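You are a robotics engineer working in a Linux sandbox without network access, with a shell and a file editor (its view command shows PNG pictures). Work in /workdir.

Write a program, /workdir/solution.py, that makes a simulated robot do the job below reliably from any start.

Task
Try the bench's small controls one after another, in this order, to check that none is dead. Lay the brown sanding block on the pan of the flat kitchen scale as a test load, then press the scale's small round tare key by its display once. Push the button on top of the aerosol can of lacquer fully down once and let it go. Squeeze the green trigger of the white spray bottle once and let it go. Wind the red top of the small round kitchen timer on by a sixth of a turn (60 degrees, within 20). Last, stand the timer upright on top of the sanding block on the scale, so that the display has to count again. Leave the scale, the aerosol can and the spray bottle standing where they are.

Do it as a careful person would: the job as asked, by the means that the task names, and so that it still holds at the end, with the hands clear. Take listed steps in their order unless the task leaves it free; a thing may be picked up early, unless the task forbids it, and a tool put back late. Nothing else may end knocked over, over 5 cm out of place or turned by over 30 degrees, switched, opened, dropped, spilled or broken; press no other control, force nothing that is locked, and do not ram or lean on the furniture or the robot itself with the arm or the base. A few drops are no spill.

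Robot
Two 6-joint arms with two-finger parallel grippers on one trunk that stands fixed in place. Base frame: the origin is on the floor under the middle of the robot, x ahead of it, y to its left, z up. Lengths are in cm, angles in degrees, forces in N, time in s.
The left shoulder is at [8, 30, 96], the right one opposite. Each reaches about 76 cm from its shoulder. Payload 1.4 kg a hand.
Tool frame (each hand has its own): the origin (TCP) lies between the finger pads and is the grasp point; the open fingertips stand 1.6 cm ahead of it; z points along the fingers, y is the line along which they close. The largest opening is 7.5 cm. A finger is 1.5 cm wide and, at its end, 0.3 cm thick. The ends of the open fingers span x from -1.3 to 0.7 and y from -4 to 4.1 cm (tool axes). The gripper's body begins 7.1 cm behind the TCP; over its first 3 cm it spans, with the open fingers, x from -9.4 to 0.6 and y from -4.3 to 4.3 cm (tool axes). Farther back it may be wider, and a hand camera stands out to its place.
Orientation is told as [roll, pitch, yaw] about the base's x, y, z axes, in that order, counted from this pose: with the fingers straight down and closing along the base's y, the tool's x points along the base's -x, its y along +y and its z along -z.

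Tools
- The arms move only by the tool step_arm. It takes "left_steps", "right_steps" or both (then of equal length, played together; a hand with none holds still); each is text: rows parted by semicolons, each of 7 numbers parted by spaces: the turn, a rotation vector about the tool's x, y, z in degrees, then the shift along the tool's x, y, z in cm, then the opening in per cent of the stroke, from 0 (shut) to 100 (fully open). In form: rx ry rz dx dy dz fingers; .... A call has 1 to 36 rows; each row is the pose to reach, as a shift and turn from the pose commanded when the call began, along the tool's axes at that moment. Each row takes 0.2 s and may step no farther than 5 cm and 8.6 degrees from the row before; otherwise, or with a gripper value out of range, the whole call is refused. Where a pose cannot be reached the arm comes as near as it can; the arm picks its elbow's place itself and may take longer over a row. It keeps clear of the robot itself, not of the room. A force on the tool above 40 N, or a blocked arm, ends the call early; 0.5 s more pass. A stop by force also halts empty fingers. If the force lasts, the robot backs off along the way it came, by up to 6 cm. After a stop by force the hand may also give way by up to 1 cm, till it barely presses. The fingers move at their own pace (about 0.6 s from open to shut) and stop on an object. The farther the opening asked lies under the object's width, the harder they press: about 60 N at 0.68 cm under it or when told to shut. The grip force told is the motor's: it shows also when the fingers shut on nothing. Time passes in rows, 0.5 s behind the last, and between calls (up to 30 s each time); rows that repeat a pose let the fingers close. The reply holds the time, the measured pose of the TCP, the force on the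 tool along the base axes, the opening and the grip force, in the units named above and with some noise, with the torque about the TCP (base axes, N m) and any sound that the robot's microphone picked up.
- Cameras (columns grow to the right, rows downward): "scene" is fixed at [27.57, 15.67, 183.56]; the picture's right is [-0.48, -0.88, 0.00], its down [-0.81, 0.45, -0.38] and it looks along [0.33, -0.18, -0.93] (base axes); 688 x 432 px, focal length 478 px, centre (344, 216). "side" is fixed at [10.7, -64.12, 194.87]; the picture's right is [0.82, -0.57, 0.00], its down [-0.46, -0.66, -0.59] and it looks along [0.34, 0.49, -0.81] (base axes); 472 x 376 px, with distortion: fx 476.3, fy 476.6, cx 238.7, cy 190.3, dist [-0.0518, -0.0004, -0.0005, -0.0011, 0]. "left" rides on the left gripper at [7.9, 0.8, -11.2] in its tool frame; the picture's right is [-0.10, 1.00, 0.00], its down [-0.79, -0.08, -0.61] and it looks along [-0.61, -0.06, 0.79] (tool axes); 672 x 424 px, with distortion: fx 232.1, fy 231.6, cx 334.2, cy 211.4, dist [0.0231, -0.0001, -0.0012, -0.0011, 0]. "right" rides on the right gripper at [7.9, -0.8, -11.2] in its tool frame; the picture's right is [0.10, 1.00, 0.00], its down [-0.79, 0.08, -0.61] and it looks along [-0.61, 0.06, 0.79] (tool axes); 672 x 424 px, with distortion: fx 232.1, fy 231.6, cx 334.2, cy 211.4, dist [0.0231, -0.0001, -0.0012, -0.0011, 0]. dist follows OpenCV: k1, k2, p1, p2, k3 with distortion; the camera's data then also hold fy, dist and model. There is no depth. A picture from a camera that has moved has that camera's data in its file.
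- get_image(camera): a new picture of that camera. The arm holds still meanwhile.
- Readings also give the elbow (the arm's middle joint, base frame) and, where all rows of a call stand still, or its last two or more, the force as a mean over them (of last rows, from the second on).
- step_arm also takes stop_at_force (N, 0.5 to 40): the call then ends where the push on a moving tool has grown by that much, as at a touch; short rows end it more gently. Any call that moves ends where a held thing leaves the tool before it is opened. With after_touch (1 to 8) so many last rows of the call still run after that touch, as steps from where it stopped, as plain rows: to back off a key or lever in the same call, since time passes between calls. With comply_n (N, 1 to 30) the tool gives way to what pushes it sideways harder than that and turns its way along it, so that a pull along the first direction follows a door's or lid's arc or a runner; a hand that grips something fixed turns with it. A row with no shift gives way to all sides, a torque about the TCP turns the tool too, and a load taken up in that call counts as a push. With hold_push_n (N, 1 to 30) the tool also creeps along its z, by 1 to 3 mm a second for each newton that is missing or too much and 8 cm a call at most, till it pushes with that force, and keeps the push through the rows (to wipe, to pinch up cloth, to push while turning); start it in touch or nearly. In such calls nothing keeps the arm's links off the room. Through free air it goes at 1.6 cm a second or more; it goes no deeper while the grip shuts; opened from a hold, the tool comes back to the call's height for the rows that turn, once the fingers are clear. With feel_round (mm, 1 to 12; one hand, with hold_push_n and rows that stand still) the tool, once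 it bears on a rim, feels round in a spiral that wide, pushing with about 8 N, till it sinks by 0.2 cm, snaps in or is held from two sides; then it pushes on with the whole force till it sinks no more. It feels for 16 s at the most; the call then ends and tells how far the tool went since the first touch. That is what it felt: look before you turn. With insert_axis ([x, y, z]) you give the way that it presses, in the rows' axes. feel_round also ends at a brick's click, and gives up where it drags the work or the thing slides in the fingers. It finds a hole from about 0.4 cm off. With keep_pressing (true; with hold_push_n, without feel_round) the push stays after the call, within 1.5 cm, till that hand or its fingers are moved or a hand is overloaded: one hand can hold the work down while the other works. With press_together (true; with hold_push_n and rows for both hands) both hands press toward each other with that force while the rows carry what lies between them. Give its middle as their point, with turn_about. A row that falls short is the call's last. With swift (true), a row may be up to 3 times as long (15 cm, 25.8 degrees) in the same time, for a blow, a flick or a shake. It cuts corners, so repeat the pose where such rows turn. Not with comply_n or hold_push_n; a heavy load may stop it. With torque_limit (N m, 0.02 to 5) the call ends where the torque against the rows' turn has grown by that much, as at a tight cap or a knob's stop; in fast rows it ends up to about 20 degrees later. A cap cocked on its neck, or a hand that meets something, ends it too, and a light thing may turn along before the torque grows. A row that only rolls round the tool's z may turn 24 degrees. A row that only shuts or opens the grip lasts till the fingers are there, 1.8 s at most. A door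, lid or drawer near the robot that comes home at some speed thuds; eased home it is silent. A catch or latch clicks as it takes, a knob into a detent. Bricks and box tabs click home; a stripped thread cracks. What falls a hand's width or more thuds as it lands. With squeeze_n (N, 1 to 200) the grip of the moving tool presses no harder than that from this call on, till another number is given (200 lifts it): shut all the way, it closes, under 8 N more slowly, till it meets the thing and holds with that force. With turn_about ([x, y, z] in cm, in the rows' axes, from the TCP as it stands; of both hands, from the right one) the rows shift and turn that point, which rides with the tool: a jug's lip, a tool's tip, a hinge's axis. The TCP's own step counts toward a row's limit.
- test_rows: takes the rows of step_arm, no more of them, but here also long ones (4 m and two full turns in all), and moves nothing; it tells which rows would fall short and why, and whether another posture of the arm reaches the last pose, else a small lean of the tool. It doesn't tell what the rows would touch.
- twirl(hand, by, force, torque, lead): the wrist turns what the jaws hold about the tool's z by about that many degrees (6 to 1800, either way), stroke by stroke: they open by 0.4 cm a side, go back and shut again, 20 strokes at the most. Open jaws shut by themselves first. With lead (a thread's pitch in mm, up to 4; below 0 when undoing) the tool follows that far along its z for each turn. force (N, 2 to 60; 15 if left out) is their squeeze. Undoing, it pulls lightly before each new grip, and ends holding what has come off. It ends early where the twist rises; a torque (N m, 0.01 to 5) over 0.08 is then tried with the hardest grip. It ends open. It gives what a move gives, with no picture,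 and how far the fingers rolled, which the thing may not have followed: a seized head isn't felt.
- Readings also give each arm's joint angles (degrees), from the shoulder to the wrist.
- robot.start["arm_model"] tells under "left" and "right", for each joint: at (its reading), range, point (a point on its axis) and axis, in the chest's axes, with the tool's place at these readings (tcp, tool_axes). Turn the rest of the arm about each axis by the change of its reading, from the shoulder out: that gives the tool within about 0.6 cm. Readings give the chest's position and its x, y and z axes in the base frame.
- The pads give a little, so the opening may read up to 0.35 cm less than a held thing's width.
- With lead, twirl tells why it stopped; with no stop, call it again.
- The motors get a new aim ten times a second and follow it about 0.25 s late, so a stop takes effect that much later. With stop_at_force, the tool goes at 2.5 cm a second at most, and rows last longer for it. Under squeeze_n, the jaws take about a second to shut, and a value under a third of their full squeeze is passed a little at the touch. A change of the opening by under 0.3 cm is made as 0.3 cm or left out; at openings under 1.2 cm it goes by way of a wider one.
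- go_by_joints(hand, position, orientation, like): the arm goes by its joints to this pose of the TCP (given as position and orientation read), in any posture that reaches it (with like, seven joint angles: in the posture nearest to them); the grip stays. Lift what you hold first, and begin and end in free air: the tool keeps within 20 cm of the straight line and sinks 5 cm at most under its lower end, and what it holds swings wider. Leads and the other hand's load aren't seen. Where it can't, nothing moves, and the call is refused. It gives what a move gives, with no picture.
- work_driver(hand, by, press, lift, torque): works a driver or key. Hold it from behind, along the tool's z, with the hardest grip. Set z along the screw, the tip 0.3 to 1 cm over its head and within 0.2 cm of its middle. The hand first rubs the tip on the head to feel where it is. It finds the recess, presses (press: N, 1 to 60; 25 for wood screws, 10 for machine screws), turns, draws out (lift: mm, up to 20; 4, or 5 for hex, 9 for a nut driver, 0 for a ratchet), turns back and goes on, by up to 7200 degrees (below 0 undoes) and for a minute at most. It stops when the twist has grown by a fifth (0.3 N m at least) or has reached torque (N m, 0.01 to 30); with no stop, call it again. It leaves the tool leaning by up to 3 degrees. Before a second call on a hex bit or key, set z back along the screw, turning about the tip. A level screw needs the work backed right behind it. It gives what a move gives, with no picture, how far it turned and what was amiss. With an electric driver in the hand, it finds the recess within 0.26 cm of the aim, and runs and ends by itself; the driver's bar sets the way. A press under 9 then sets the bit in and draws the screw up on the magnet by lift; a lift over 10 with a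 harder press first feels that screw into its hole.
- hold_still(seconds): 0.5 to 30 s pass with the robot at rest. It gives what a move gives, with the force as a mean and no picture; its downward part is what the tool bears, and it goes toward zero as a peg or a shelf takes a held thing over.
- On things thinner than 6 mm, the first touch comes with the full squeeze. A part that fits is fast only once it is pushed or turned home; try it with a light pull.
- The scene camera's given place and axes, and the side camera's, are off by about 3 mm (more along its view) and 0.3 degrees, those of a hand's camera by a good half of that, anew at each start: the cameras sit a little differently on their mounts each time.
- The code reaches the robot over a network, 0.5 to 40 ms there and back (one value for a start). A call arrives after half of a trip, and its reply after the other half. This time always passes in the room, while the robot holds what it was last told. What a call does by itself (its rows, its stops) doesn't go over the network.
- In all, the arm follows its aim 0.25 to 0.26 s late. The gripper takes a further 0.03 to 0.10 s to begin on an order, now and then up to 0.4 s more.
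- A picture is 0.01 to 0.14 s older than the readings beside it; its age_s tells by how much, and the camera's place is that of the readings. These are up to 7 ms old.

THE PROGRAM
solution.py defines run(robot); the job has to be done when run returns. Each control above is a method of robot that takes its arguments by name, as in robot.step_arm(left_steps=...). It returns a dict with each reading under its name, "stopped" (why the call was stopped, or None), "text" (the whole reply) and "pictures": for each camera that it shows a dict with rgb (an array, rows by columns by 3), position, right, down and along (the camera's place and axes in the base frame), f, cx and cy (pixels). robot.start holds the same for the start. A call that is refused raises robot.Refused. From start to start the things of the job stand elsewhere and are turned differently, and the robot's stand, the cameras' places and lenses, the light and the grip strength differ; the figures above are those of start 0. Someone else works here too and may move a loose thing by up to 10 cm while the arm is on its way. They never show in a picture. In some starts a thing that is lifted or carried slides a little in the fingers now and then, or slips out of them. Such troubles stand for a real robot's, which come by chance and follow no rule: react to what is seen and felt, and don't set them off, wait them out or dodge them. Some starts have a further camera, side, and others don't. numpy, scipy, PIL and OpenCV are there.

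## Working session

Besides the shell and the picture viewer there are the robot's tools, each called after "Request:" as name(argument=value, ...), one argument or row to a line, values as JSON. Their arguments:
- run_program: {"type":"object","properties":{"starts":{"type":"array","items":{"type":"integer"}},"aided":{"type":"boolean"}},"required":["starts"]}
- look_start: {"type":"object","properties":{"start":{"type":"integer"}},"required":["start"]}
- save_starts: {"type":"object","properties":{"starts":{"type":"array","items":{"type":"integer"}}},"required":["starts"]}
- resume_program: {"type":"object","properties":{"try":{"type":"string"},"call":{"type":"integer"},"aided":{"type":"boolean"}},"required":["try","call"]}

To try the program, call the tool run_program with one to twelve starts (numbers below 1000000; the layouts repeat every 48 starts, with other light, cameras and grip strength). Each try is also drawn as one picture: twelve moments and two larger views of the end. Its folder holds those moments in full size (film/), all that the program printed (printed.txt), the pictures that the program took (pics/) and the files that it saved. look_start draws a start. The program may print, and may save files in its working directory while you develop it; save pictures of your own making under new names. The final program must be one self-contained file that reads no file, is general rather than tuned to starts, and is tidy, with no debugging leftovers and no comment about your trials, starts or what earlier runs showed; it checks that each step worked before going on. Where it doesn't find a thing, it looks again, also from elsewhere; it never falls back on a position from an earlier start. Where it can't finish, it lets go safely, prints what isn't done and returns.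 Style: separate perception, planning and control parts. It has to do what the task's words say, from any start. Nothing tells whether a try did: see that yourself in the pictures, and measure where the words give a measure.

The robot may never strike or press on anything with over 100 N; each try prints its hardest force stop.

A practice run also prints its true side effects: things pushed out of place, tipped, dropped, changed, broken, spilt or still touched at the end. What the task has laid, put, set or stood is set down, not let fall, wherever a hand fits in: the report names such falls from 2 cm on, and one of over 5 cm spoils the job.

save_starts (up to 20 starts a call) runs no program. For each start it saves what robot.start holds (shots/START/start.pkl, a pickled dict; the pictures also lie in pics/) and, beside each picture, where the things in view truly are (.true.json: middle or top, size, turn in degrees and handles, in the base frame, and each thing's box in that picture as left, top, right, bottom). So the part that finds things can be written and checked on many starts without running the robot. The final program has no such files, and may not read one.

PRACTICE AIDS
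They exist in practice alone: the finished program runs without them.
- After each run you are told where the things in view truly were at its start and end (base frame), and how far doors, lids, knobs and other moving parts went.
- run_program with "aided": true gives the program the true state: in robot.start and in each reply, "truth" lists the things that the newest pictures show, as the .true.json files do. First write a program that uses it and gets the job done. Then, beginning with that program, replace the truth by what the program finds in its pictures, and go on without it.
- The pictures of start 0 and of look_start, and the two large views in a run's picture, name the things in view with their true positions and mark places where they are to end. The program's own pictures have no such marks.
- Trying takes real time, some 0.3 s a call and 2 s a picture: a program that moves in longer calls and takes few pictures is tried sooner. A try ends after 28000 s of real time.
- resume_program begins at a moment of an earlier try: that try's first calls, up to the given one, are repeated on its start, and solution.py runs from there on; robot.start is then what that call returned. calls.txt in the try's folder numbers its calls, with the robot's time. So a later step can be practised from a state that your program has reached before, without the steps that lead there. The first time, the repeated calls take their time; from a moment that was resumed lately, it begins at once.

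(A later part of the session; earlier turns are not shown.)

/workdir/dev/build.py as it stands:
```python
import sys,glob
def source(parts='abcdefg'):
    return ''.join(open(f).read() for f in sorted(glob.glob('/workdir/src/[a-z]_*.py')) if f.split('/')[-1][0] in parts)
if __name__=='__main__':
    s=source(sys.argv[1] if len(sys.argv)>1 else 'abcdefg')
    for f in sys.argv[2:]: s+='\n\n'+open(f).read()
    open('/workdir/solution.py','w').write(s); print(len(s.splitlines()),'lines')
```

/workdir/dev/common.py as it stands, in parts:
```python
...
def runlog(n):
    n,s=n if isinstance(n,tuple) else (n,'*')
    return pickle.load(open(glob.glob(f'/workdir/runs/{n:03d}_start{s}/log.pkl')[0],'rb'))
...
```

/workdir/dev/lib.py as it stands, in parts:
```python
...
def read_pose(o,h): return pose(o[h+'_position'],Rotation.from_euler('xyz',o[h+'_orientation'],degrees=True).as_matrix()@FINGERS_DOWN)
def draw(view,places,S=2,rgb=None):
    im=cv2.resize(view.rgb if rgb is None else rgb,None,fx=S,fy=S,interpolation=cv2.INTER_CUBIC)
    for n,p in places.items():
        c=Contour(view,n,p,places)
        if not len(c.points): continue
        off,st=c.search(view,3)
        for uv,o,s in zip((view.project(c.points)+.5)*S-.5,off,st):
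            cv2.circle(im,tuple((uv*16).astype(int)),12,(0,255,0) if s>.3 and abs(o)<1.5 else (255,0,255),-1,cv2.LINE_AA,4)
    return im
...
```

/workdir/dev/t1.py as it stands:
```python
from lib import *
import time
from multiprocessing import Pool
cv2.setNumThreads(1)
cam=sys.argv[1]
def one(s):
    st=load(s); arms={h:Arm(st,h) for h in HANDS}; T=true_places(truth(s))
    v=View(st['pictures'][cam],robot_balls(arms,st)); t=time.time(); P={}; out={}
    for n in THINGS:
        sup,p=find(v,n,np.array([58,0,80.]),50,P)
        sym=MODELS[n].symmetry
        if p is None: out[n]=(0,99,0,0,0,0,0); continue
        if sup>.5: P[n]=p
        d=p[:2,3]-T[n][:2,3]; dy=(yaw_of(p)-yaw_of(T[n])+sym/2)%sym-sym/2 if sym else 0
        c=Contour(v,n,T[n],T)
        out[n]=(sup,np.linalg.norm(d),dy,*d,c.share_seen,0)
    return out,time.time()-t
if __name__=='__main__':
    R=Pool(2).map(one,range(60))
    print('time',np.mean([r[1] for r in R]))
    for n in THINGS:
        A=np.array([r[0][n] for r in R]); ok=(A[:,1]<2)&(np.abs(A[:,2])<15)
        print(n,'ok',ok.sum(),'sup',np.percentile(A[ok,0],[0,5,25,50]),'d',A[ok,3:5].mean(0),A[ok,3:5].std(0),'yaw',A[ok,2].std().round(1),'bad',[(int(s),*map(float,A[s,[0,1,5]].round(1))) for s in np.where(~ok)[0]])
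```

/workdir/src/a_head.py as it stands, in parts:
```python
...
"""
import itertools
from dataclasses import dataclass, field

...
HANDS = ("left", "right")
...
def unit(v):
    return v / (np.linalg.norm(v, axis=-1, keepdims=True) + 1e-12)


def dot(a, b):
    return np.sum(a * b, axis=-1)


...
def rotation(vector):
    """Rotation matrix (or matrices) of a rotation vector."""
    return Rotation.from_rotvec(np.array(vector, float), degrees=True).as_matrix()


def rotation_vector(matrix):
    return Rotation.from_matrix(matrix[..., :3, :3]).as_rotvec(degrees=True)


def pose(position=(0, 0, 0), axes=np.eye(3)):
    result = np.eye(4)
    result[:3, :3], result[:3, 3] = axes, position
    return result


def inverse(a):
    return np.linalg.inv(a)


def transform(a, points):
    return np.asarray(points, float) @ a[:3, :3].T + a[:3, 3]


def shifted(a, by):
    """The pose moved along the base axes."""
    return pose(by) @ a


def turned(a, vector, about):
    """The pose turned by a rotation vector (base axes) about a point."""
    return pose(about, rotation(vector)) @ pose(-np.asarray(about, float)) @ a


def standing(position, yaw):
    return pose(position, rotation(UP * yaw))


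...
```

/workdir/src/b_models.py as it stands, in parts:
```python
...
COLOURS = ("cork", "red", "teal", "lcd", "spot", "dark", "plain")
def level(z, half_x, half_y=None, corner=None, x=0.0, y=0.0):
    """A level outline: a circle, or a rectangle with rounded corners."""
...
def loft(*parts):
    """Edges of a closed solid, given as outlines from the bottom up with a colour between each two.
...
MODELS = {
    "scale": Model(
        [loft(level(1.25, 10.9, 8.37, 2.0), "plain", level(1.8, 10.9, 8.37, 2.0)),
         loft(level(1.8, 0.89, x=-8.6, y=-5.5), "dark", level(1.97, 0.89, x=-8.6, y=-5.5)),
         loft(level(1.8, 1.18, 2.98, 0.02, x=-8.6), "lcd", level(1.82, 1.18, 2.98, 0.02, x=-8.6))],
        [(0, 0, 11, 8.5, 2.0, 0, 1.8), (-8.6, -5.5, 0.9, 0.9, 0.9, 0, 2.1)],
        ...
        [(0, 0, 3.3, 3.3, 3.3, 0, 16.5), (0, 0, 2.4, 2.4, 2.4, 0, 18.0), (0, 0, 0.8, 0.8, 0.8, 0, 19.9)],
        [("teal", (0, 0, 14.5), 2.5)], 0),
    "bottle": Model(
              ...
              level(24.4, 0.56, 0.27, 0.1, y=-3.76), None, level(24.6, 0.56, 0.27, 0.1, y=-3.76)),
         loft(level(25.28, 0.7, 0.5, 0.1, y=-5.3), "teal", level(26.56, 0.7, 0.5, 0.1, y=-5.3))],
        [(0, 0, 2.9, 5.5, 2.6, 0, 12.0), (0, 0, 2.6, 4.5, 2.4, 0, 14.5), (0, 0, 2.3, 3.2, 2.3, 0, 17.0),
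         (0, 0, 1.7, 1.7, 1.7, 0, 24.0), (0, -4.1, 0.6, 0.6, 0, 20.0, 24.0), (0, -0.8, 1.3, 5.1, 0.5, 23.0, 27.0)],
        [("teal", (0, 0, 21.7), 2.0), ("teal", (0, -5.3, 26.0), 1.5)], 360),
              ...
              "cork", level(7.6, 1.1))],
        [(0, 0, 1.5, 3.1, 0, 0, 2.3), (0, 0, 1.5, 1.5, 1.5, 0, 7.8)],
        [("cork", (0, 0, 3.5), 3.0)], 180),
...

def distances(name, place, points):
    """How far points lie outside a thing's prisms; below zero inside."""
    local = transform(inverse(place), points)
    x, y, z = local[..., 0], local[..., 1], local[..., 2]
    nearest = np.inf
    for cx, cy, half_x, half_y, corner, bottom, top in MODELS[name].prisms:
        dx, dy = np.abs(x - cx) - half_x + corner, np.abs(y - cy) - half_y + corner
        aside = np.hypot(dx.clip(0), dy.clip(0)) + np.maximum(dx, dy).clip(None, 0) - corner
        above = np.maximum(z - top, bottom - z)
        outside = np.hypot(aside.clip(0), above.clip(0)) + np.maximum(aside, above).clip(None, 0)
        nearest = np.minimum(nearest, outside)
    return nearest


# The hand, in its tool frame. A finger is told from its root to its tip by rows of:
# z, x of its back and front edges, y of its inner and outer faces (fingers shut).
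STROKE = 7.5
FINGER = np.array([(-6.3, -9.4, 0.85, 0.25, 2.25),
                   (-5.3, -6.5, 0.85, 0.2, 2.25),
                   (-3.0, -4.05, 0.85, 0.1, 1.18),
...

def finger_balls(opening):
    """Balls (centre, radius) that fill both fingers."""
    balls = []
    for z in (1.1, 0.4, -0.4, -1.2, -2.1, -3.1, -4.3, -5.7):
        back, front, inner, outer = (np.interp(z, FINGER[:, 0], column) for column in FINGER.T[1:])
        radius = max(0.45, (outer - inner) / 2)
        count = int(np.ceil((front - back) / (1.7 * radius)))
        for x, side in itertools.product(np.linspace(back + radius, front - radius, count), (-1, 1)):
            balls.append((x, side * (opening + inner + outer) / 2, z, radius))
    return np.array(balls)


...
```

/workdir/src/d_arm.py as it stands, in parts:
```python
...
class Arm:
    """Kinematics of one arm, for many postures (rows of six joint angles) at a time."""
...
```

View /workdir/out/z.png

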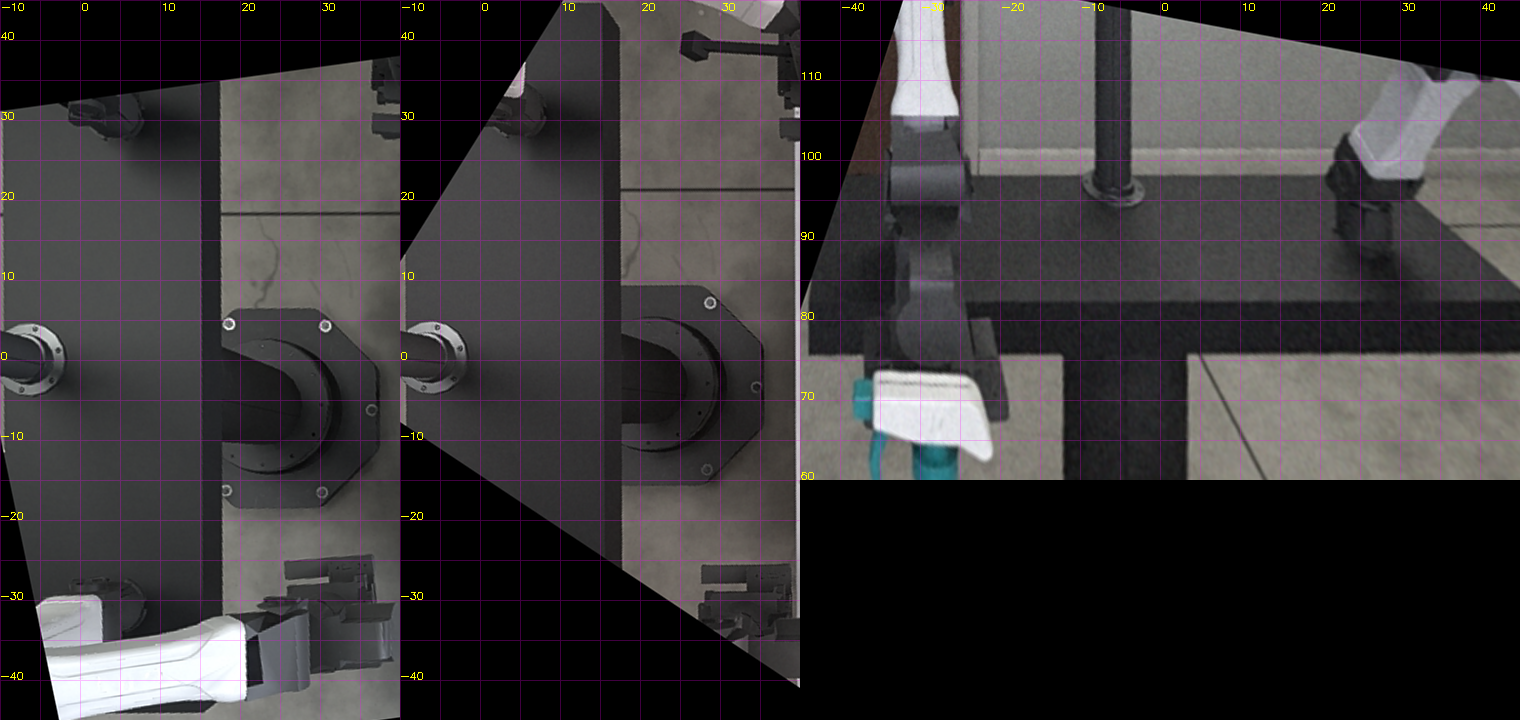

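```bash
cd /workdir; python3 - <<'E'
s=open('/workdir/src/b_models.py').read()
s=s.replace('''         loft(level(25.28, 0.7, 0.5, 0.1, y=-5.3), "teal", level(26.56, 0.7, 0.5, 0.1, y=-5.3))],''','''         loft(level(25.28, 0.7, 0.5, 0.1, y=-5.3), "teal", level(26.56, 0.7, 0.5, 0.1, y=-5.3)),
         loft(level(24.3, 1.2, 4.2, 0.3, y=-0.2), None, level(24.4, 1.2, 4.2, 0.3, y=-0.2), "plain",
              level(26.2, 1.2, 3.95, 0.3, y=-0.45), "plain", level(26.9, 1.0, 3.45, 0.3, y=-0.85))],''')
s=s.replace('''        [("teal", (0, 0, 14.5), 2.5)], 0),''','''        [("teal", (0, 0, 14.5), 2.5), ("spot", (0, 0, 16.0), 6.0)], 0),''')
s=s.replace("[(0, 0, 1.5, 3.1, 0, 0, 2.3), (0, 0, 1.5, 1.5, 1.5, 0, 7.8)]","[(0, 0, 1.5, 3.1, 0, 0, 2.2), (0, 0, 0.9, 0.9, 0.9, 0, 5.0), (0, 0, 1.5, 1.5, 1.5, 5.0, 7.8)]")
s=s.replace('''         (0, 0, 1.7, 1.7, 1.7, 0, 24.0), (0, -4.1, 0.6, 0.6, 0, 20.0, 24.0), (0, -0.8, 1.3, 5.1, 0.5, 23.0, 27.0)],''','''         (0, 0, 1.6, 1.6, 1.6, 0, 22.5), (0, -4.2, 0.6, 0.5, 0, 20.0, 24.0), (0, -0.1, 1.3, 4.4, 0.3, 23.5, 27.0),
         (0, -5.2, 0.7, 0.7, 0, 25.2, 26.6)],''')
s=s.replace('''STROKE = 7.5
''','''STROKE = 7.5
TIP, TIP_RADIUS = np.array([0.1, 0.0, 1.0]), 0.55  # centre and radius of the fingers' round end
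''')
s=s.replace('''def finger_balls(opening):''','''@functools.lru_cache(maxsize=None)
def finger_balls(opening):''')
open('/workdir/src/b_models.py','w').write(s)
s=open('/workdir/src/a_head.py').read()
s=s.replace("import itertools\nfrom dataclasses import dataclass, field","import functools\nimport itertools\nfrom dataclasses import dataclass")
open('/workdir/src/a_head.py','w').write(s)
E
cat > src/c_perc.py <<'E'
# =============================================================================
# Perception
# =============================================================================

# Doubts of a pose: standard deviations of its shift along and its turn about the base axes.
FIXED = np.full(6, 1e-4)
RESTING = np.array([0.3, 0.3, 0.03, 0.1, 0.1, 2.0])
LOOSE = np.array([1.0, 1.0, 1.0, 5.0, 5.0, 5.0])
SURE, LOST = 0.6, 0.45  # support of a thing that is taken as seen, and as gone


def ramp(value, low, high):
    return np.clip((value - low) / (high - low), 0, 1)


def colour_maps(rgb):
    """For each of COLOURS, how strongly each pixel shows it; the last two follow the brightness."""
    image = cv2.GaussianBlur(rgb.astype(np.float32), (0, 0), 0.6)
    pixels = image[::3, ::3].reshape(-1, 3)
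    pixels = pixels[(pixels.max(1) < 250) & (pixels.min(1) > 0.7 * pixels.max(1))]
    white = np.median(pixels[pixels.sum(1) >= np.median(pixels.sum(1))], axis=0)
    red, green, blue = np.moveaxis(image / white, -1, 0)
    grey = (red + green + blue) / 3 + 0.06
    around = cv2.morphologyEx(grey, cv2.MORPH_CLOSE, np.ones((61, 61), np.uint8))
    return np.stack([
        ramp(np.minimum(green - blue, 2 * (red - green)) / grey, 0.06, 0.30),
        ramp((red - 2 * green + blue) / grey, 0.15, 0.75) * ramp((red - blue) / grey, 0.0, 0.2),
        ramp((np.minimum(green, 1.2 * blue) - red) / grey, 0.12, 0.50),
        ramp((green - (red + blue) / 2) / grey, 0.015, 0.085),
        ramp(1 - grey / around, 0.1, 0.55),
        -3 * np.sqrt(grey), 5 * np.sqrt(grey)]).astype(np.float32)


def camera_of(picture):
    axes = np.array([picture["right"], picture["down"], picture["along"]], float).T
    return pose(picture["position"], Rotation.from_matrix(axes).as_matrix())


class View:
    """A picture, its camera's pose, and the robot's balls (centre, radius) that hide things in it."""

    def __init__(self, picture, camera, balls=np.empty((0, 4))):
        self.maps = colour_maps(picture["rgb"])
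        self.camera = camera
        self.focal = np.array([picture["f"], picture.get("fy", picture["f"])])
        self.centre = np.array([picture["cx"], picture["cy"]])
        self.distortion = np.array(picture.get("dist", np.zeros(5)), float)
        balls = balls[np.linalg.norm(balls[:, :3] - self.eye, axis=1) > balls[:, 3] + 2]
        self.balls = np.c_[transform(inverse(camera), balls[:, :3]), balls[:, 3] + 0.15]

    @property
    def eye(self):
        return self.camera[:3, 3]

    def project(self, points):
        local = (points - self.eye) @ self.camera[:3, :3]
        depth = np.maximum(local[..., 2], 1e-3)
        x, y = np.clip(local[..., 0] / depth, -3, 3), np.clip(local[..., 1] / depth, -3, 3)
        k1, k2, p1, p2, k3 = self.distortion
        r2 = x * x + y * y
        gain = 1 + r2 * (k1 + r2 * (k2 + r2 * k3))
        bent = np.stack([x * gain + 2 * p1 * x * y + p2 * (r2 + 2 * x * x),
                         y * gain + 2 * p2 * x * y + p1 * (r2 + 2 * y * y)], -1)
        return np.where(r2[..., None] < 4, bent * self.focal + self.centre, -1e3)

    def at_height(self, pixels, z):
        """Where the rays through pixels meet a level plane; far away if they never do."""
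        flat = cv2.undistortPoints(((pixels - self.centre) / self.focal)[None], np.eye(3), self.distortion)
        rays = np.c_[flat.reshape(-1, 2), np.ones(len(pixels))] @ self.camera[:3, :3].T
        reach = (z - self.eye[2]) / rays[:, 2:]
        return self.eye + np.where(reach > 0, reach, 1e4) * rays

    def shows(self, points):
        """Which points lie in the picture and not behind the robot."""
        pixels = self.project(points)
        inside = np.all((pixels > 3) & (pixels < np.array(self.maps.shape[:0:-1]) - 4), axis=-1)
        local = (points - self.eye) @ self.camera[:3, :3]
        along = unit(local) @ self.balls[:, :3].T
        aside = dot(self.balls[:, :3], self.balls[:, :3]) - along ** 2
        before = (along > 0) & (along < np.linalg.norm(local, axis=-1, keepdims=True))
        return inside & ~np.any(before & (aside < self.balls[:, 3] ** 2), axis=-1)

    def sample(self, colour, points):
        """The colour maps (an index into COLOURS for each point) read at the points."""
        pixels = np.clip(self.project(points), 0, np.array(self.maps.shape[:0:-1]) - 1.001)
        u, v = np.moveaxis(pixels.astype(int), -1, 0)
        a, b = np.moveaxis(pixels % 1, -1, 0)
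        maps = self.maps
        return ((maps[colour, v, u] * (1 - a) + maps[colour, v, u + 1] * a) * (1 - b)
                + (maps[colour, v + 1, u] * (1 - a) + maps[colour, v + 1, u + 1] * a) * b)


class Contour:
    """The edges that a thing at a place would show in a view, with other things about it."""

    def __init__(self, view, name, place, others=None):
        self.view = view
        edges = MODELS[name].edges
        sight = transform(inverse(place), view.eye) - edges[:, :3]
        facing, neighbour_facing = dot(edges[:, 6:9], sight) > 0, dot(edges[:, 9:12], sight) > 0
        chosen = facing & (~neighbour_facing | (edges[:, 17] > 0))
        edges, sight = edges[chosen], sight[chosen]
        own_rays = edges[:, None, :3] + unit(sight)[:, None] * np.arange(1, 10, 1.5)[:, None]
        edges = edges[distances(name, np.eye(4), own_rays).min(1) > -0.35]

        points = transform(place, edges[:, :3])
        sight = points - view.eye
        across = np.cross(edges[:, 3:6] @ place[:3, :3].T, unit(sight))
        across *= np.sign(dot(across, edges[:, 12:15] @ place[:3, :3].T))[:, None]
        pixel = np.linalg.norm(sight, axis=1) / view.focal[0]
        pixel *= (unit(sight) @ view.camera[:3, 2]).clip(0.4) ** 1.5
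        length = edges[:, 15] * np.linalg.norm(across, axis=1) / pixel

        seen = view.shows(points)
        for other, other_place in (others or {}).items():
            if other != name:
                rays = points[seen, None] - sight[seen, None] * np.geomspace(0.015, 0.8, 18)[:, None]
                seen[seen] = distances(other, other_place, rays, 0).min(1) >= 0
        self.share_seen = length[seen].sum() / (length.sum() + 1e-9)
        self.points, self.outward = points[seen], unit(across[seen])
        self.pixel, self.length = pixel[seen], length[seen]
        self.colour = edges[seen, 16].astype(int)
        self.plain = self.colour == COLOURS.index("plain")

    def weights(self):
        """The points' shares of the contour, each colour in sight counting alike."""
        totals = np.bincount(self.colour, self.length, len(COLOURS))
        weights = self.length / np.maximum(totals[self.colour], 30.0)
        return weights / max(weights.sum(), 1.0)

    def contrast(self, gap, moved):
        """For each set of moved points, how much more colour lies gap pixels inside than outside."""
        step = self.outward * (gap * self.pixel)[:, None]
        fall = self.view.sample(self.colour, moved - step) - self.view.sample(self.colour, moved + step)
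        return np.where(self.plain, np.abs(fall), fall).clip(0, 0.8) @ self.weights()

    def search(self, reach):
        """Offset (pixels, outward) and strength of the likeliest edge near each point."""
        offsets = np.arange(-reach - 3, reach + 4.0)
        steps = offsets[None, :, None] * (self.outward * self.pixel[:, None])[:, None]
        line = self.view.sample(self.colour[:, None], self.points[:, None] + steps)
        fall = 0.6 * (line[:, 1:-3] - line[:, 3:-1]) + 0.4 * (line[:, :-4] - line[:, 4:])
        fall = np.where(self.plain[:, None], np.abs(fall), fall)
        offsets, before, here, after = offsets[3:-3], fall[:, :-2], fall[:, 1:-1], fall[:, 2:]
        peaks = np.where((here >= before) & (here > after), here.clip(0, 0.8), 0)
        best = np.argmax(peaks * np.exp(-0.5 * (offsets / reach) ** 2), axis=1)
        pick = np.arange(len(best)), best
        bend = np.minimum(before[pick] - 2 * here[pick] + after[pick], -1e-6)
        fine = np.clip(0.5 * (before[pick] - after[pick]) / bend, -0.5, 0.5)
        return offsets[best] + fine, ramp(peaks[pick], 0.08, 0.3)

    def support(self):
        """The share of the contour that the picture bears out; less where little of it is in sight."""
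        offset, strength = self.search(3)
        slack = np.maximum(1.0, 0.08 / self.pixel)
        borne_out = (strength * ramp(-np.abs(offset) / slack, -2.5, -1.2)) @ self.weights()
        return float(borne_out * min(1, 3 * self.share_seen))


def nudged(a, change, about):
    """The pose shifted by the first half of change and turned by the second."""
    return shifted(turned(a, change[3:], about), change[:3])


def change_between(a, b):
    return np.concatenate([b[..., :3, 3] - a[..., :3, 3], rotation_vector(b @ inverse(a))], axis=-1)


def levers(contour, about):
    """By how many pixels the edges move outward for a change of pose about a point."""
    turning = np.radians(np.cross(contour.points - about, contour.outward))
    return np.c_[contour.outward, turning] / contour.pixel[:, None]


def refine(view, places, doubt, reaches, others=None, camera_doubt=np.diag(FIXED ** 2), pivot=None,
           camera_change=np.zeros(6)):
    """Fits the things' places, and within camera_doubt (a covariance) the camera, to a view's edges.

    The view's camera is corrected, turning about the pivot and beginning from camera_change.
    Gives the fitted places and the covariance of the camera's pose that remains.
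    """
    start = view.camera
    pivot = view.eye if pivot is None else pivot
    prior = block_diag(np.linalg.inv(camera_doubt), *[np.diag(doubt ** -2.0)] * len(places))
    change, information = np.r_[camera_change, np.zeros(6 * len(places))], prior
    fitted, view.camera = dict(places), nudged(start, camera_change, pivot)
    for reach in reaches if places else ():
        rows, offsets, weights = [], [], []
        for k, name in enumerate(places, 1):
            contour = Contour(view, name, fitted[name], others)
            offset, strength = contour.search(reach)
            row = np.zeros((len(offset), len(prior)))
            row[:, :6] = -levers(contour, pivot + change[:3])
            row[:, 6 * k:6 * k + 6] = levers(contour, fitted[name][:3, 3])
            rows.append(row)
            offsets.append(offset)
            weights.append(strength * contour.length * np.where(contour.plain, 0.03, 0.12))
        rows, offsets, weights = map(np.concatenate, (rows, offsets, weights))
        step = np.zeros(len(prior))
        for tolerance in np.geomspace(reach, max(reach / 3, 1.2), 5):
            weighted = rows.T * weights / (1 + ((offsets - rows @ step) / tolerance) ** 2) ** 2
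            information = weighted @ rows + prior
            step = np.linalg.solve(information, weighted @ offsets - prior @ change)
        change += step
        view.camera = nudged(start, change[:6], pivot)
        fitted = {name: nudged(places[name], change[6 * k:6 * k + 6], places[name][:3, 3])
                  for k, name in enumerate(places, 1)}
    return fitted, np.linalg.inv(information)[:6, :6]


def likeliest_change(view, places, others, doubt, pivot):
    """Tries many changes of the camera's pose, drawn from its doubt, for the best fit of the contours."""
    contours = [Contour(view, name, place, others) for name, place in places.items()]
    draws = np.random.default_rng(0).standard_normal((700, 6))
    draws[0] = 0
    root, best = np.linalg.cholesky(doubt), np.zeros(6)
    for spread, gap in ((1.3, 6), (0.5, 4), (0.2, 3)):
        trials = best + spread * draws
        changes = trials @ root.T
        turns = rotation(changes[:, 3:])
        score = -0.15 * dot(trials, trials)
        for contour in contours:
            moved = (contour.points - pivot - changes[:, None, :3]) @ turns + pivot
            score += contour.contrast(gap, moved) * np.sqrt(contour.length.sum())
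        best = trials[np.argmax(score)]
    return root @ best


def patches(view, colour, width, height, middle, allowed):
    """Allowed places at a height where the view shows patches of a colour, about as wide as given."""
    size = width * view.focal[0] / max(np.linalg.norm([*middle[:2], height] - view.eye), 12)
    strength = view.maps[COLOURS.index(colour)]
    blob = cv2.GaussianBlur(strength, (0, 0), size / 4) - 0.6 * cv2.GaussianBlur(strength, (0, 0), size * 0.7)
    peaks = (blob == cv2.dilate(blob, np.ones((int(size / 2) | 3,) * 2))) & (blob > 0.08)
    if not peaks.any():
        return []
    points = view.at_height(np.argwhere(peaks)[np.argsort(-blob[peaks]), ::-1], height)
    return points[allowed(points) & view.shows(points)][:10]


def find(view, name, middle, allowed, others, doubt=RESTING):
    """Searches a view for a thing whose foot is level with middle. Gives its support and place."""
    model = MODELS[name]
    guesses = []
    for colour, mark, width in model.marks:
        steps = np.linspace(-1, 1, 7) * max(1.0, width / 2)
        shifts = np.array(list(itertools.product(steps, steps, [0])))
        for point in patches(view, colour, width, middle[2] + mark[2], middle, allowed):
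            if not model.symmetry and colour == "teal":
                point = point + 2.5 * unit((point - view.eye) * [1, 1, 0])  # the band is seen on the near side
            for yaw in np.arange(0, max(model.symmetry, 1), 12):
                place = standing(point, yaw) @ pose(-np.array(mark, float))
                contour = Contour(view, name, place)
                if contour.share_seen > 0.25:
                    gap = max(2.5, 0.7 * (steps[1] - steps[0]) / np.median(contour.pixel))
                    scores = contour.contrast(gap, contour.points + shifts[:, None])
                    guesses.append((scores.max(), shifted(place, shifts[np.argmax(scores)]), int(gap)))
    results = [(0.0, None)]
    for _, place, gap in sorted(guesses, key=lambda guess: -guess[0])[:10]:
        for free, reaches in (([2, 2, 0, 0, 0, 12], (2 * gap + 2, gap + 2)), (0, (4, 3))):
            place = refine(view, {name: place}, np.maximum(doubt, free), reaches)[0][name]
        overlap = [distances(other, at, transform(place, [0, 0, 1.0])) for other, at in others.items()
                   if other != name]
        if min(overlap, default=1) > 0 and allowed(place[None, :3, 3])[0]:
            results.append((Contour(view, name, place, others).support(), place))
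    return max(results, key=lambda result: result[0])


E
python3 - <<'E'
s=open('/workdir/src/b_models.py').read()
a=s.index('def distances('); b=s.index('# The hand, in its tool frame')
s=s[:a]+'''def distances(name, place, points, limit=10.0):
    """How far points lie outside a thing's prisms (below zero inside), up to a limit."""
    prisms = np.array(MODELS[name].prisms).reshape(-1, 7)
    local = transform(inverse(place), points)
    bounds = np.r_[(np.abs(prisms[:, :2]) + prisms[:, 2:4]).max(0, initial=0), prisms[:, 6].max(initial=0)]
    near = np.all(np.abs(local) < bounds + limit, axis=-1)
    x, y, z = local[near].reshape(-1, 3).T[..., None]
    middle_x, middle_y, half_x, half_y, corner, bottom, top = prisms.T
    dx, dy = np.abs(x - middle_x) - half_x + corner, np.abs(y - middle_y) - half_y + corner
    aside = np.hypot(dx.clip(0), dy.clip(0)) + np.maximum(dx, dy).clip(None, 0) - corner
    above = np.maximum(z - top, bottom - z)
    outside = np.hypot(aside.clip(0), above.clip(0)) + np.maximum(aside, above).clip(None, 0)
    result = np.full(near.shape, float(limit))
    result[near] = outside.min(1, initial=limit)
    return result


'''+s[b:]
open('/workdir/src/b_models.py','w').write(s)
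s=open('/workdir/dev/lib.py').read()
a=s.index('def draw(view'); 
s=s[:a]+'''class View(View):
    def __init__(s,p,camera=None,balls=np.empty((0,4))):
        super().__init__(p,camera_of(p) if camera is None else camera,balls); s.rgb=p['rgb']
def draw(view,places,S=2,rgb=None,label=False):
    im=cv2.resize(view.rgb if rgb is None else rgb,None,fx=S,fy=S,interpolation=cv2.INTER_CUBIC)
    for n,p in places.items():
        c=Contour(view,n,p,places)
        if not len(c.points): continue
        off,st=c.search(3)
        for uv,o,s in zip((view.project(c.points)+.5)*S-.5,off,st):
            cv2.circle(im,tuple((uv*16).astype(int)),10,(0,255,0) if s>.3 and abs(o)<1.5 else (255,0,255),-1,cv2.LINE_AA,4)
        if label: cv2.putText(im,'%s %.2f'%(n,c.support()),tuple((view.project(c.points).mean(0)*S).astype(int)+10),0,.45,(0,0,255),1)
    return im
def hand_views(n):
    L=runlog(n); last={}
    for i,(name,kw,o) in enumerate(L):
        if not o: continue
        last.update({k:v for k,v in o.items() if k!='pictures'})
        for c,p in o.get('pictures',{}).items(): yield i,c,p,dict(last)
def robot_balls(arms,o):
    out=[]
    for h in HANDS:
        c,r=arms[h].balls(np.array(o[h+'_joint angles'])[Arm.JOINTS],o[h+'_opening']); out.append(np.c_[c[0],r])
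    return np.concatenate(out)
def in_reach(P): return np.min([np.linalg.norm(P[:,:2]-[8,y],axis=1) for y in(30,-30)],0)<76
'''
open('/workdir/dev/lib.py','w').write(s)
s=open('/workdir/dev/t1.py').read()
s=s.replace("v=View(st['pictures'][cam],robot_balls(arms,st))","v=View(st['pictures'][cam],None,robot_balls(arms,st))").replace("np.array([58,0,80.]),50,P","np.array([58,0,80.]),lambda X:in_reach(X)&(X[:,0]>30),P")
open('/workdir/dev/t1.py','w').write(s)
E
cd dev; export OMP_NUM_THREADS=1 OPENBLAS_NUM_THREADS=1; time python3 t1.py scene
```

```text
time 3.35696093638738
scale ok 60 sup [0.89 0.93 0.97 0.99] d [0.01 0.04] [0.31 0.33] yaw 0.3 bad []
block ok 60 sup [0.97 1.   1.   1.  ] d [-0.01  0.03] [0.31 0.33] yaw 0.3 bad []
timer ok 60 sup [0.6  0.66 0.71 0.74] d [-0.05 -0.01] [0.36 0.35] yaw 0.0 bad []
can ok 60 sup [0.42 0.55 0.66 0.69] d [0.04 0.03] [0.32 0.32] yaw 0.0 bad []
bottle ok 56 sup [0.47 0.59 0.66 0.7 ] d [ 0.05 -0.03] [0.31 0.3 ] yaw 1.5 bad [(4, 0.0, 99.0, 0.0), (30, 0.5, 3.5, 0.6), (53, 0.7, 8.0, 0.8), (55, 0.7, 10.4, 1.0)]
stamp ok 45 sup [0.74 0.78 0.85 0.87] d [0.09 0.05] [0.34 0.38] yaw 2.3 bad [(1, 0.0, 99.0, 0.0), (7, 0.5, 39.0, 0.2), (8, 0.5, 42.4, 0.0), (12, 0.0, 99.0, 0.0), (15, 0.4, 56.9, 0.4), (25, 0.0, 99.0, 0.0), (26, 0.6, 36.3, 0.0), (32, 0.5, 47.6, 0.6), (37, 0.9, 57.0, 1.0), (40, 0.0, 99.0, 0.0), (41, 0.0, 99.0, 0.0), (46, 0.0, 99.0, 0.0), (49, 0.0, 99.0, 0.0), (50, 0.0, 99.0, 0.0), (56, 0.0, 99.0, 0.0)]
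real	1m47.636s
user	3m13.237s
sys	0m0.700s
```

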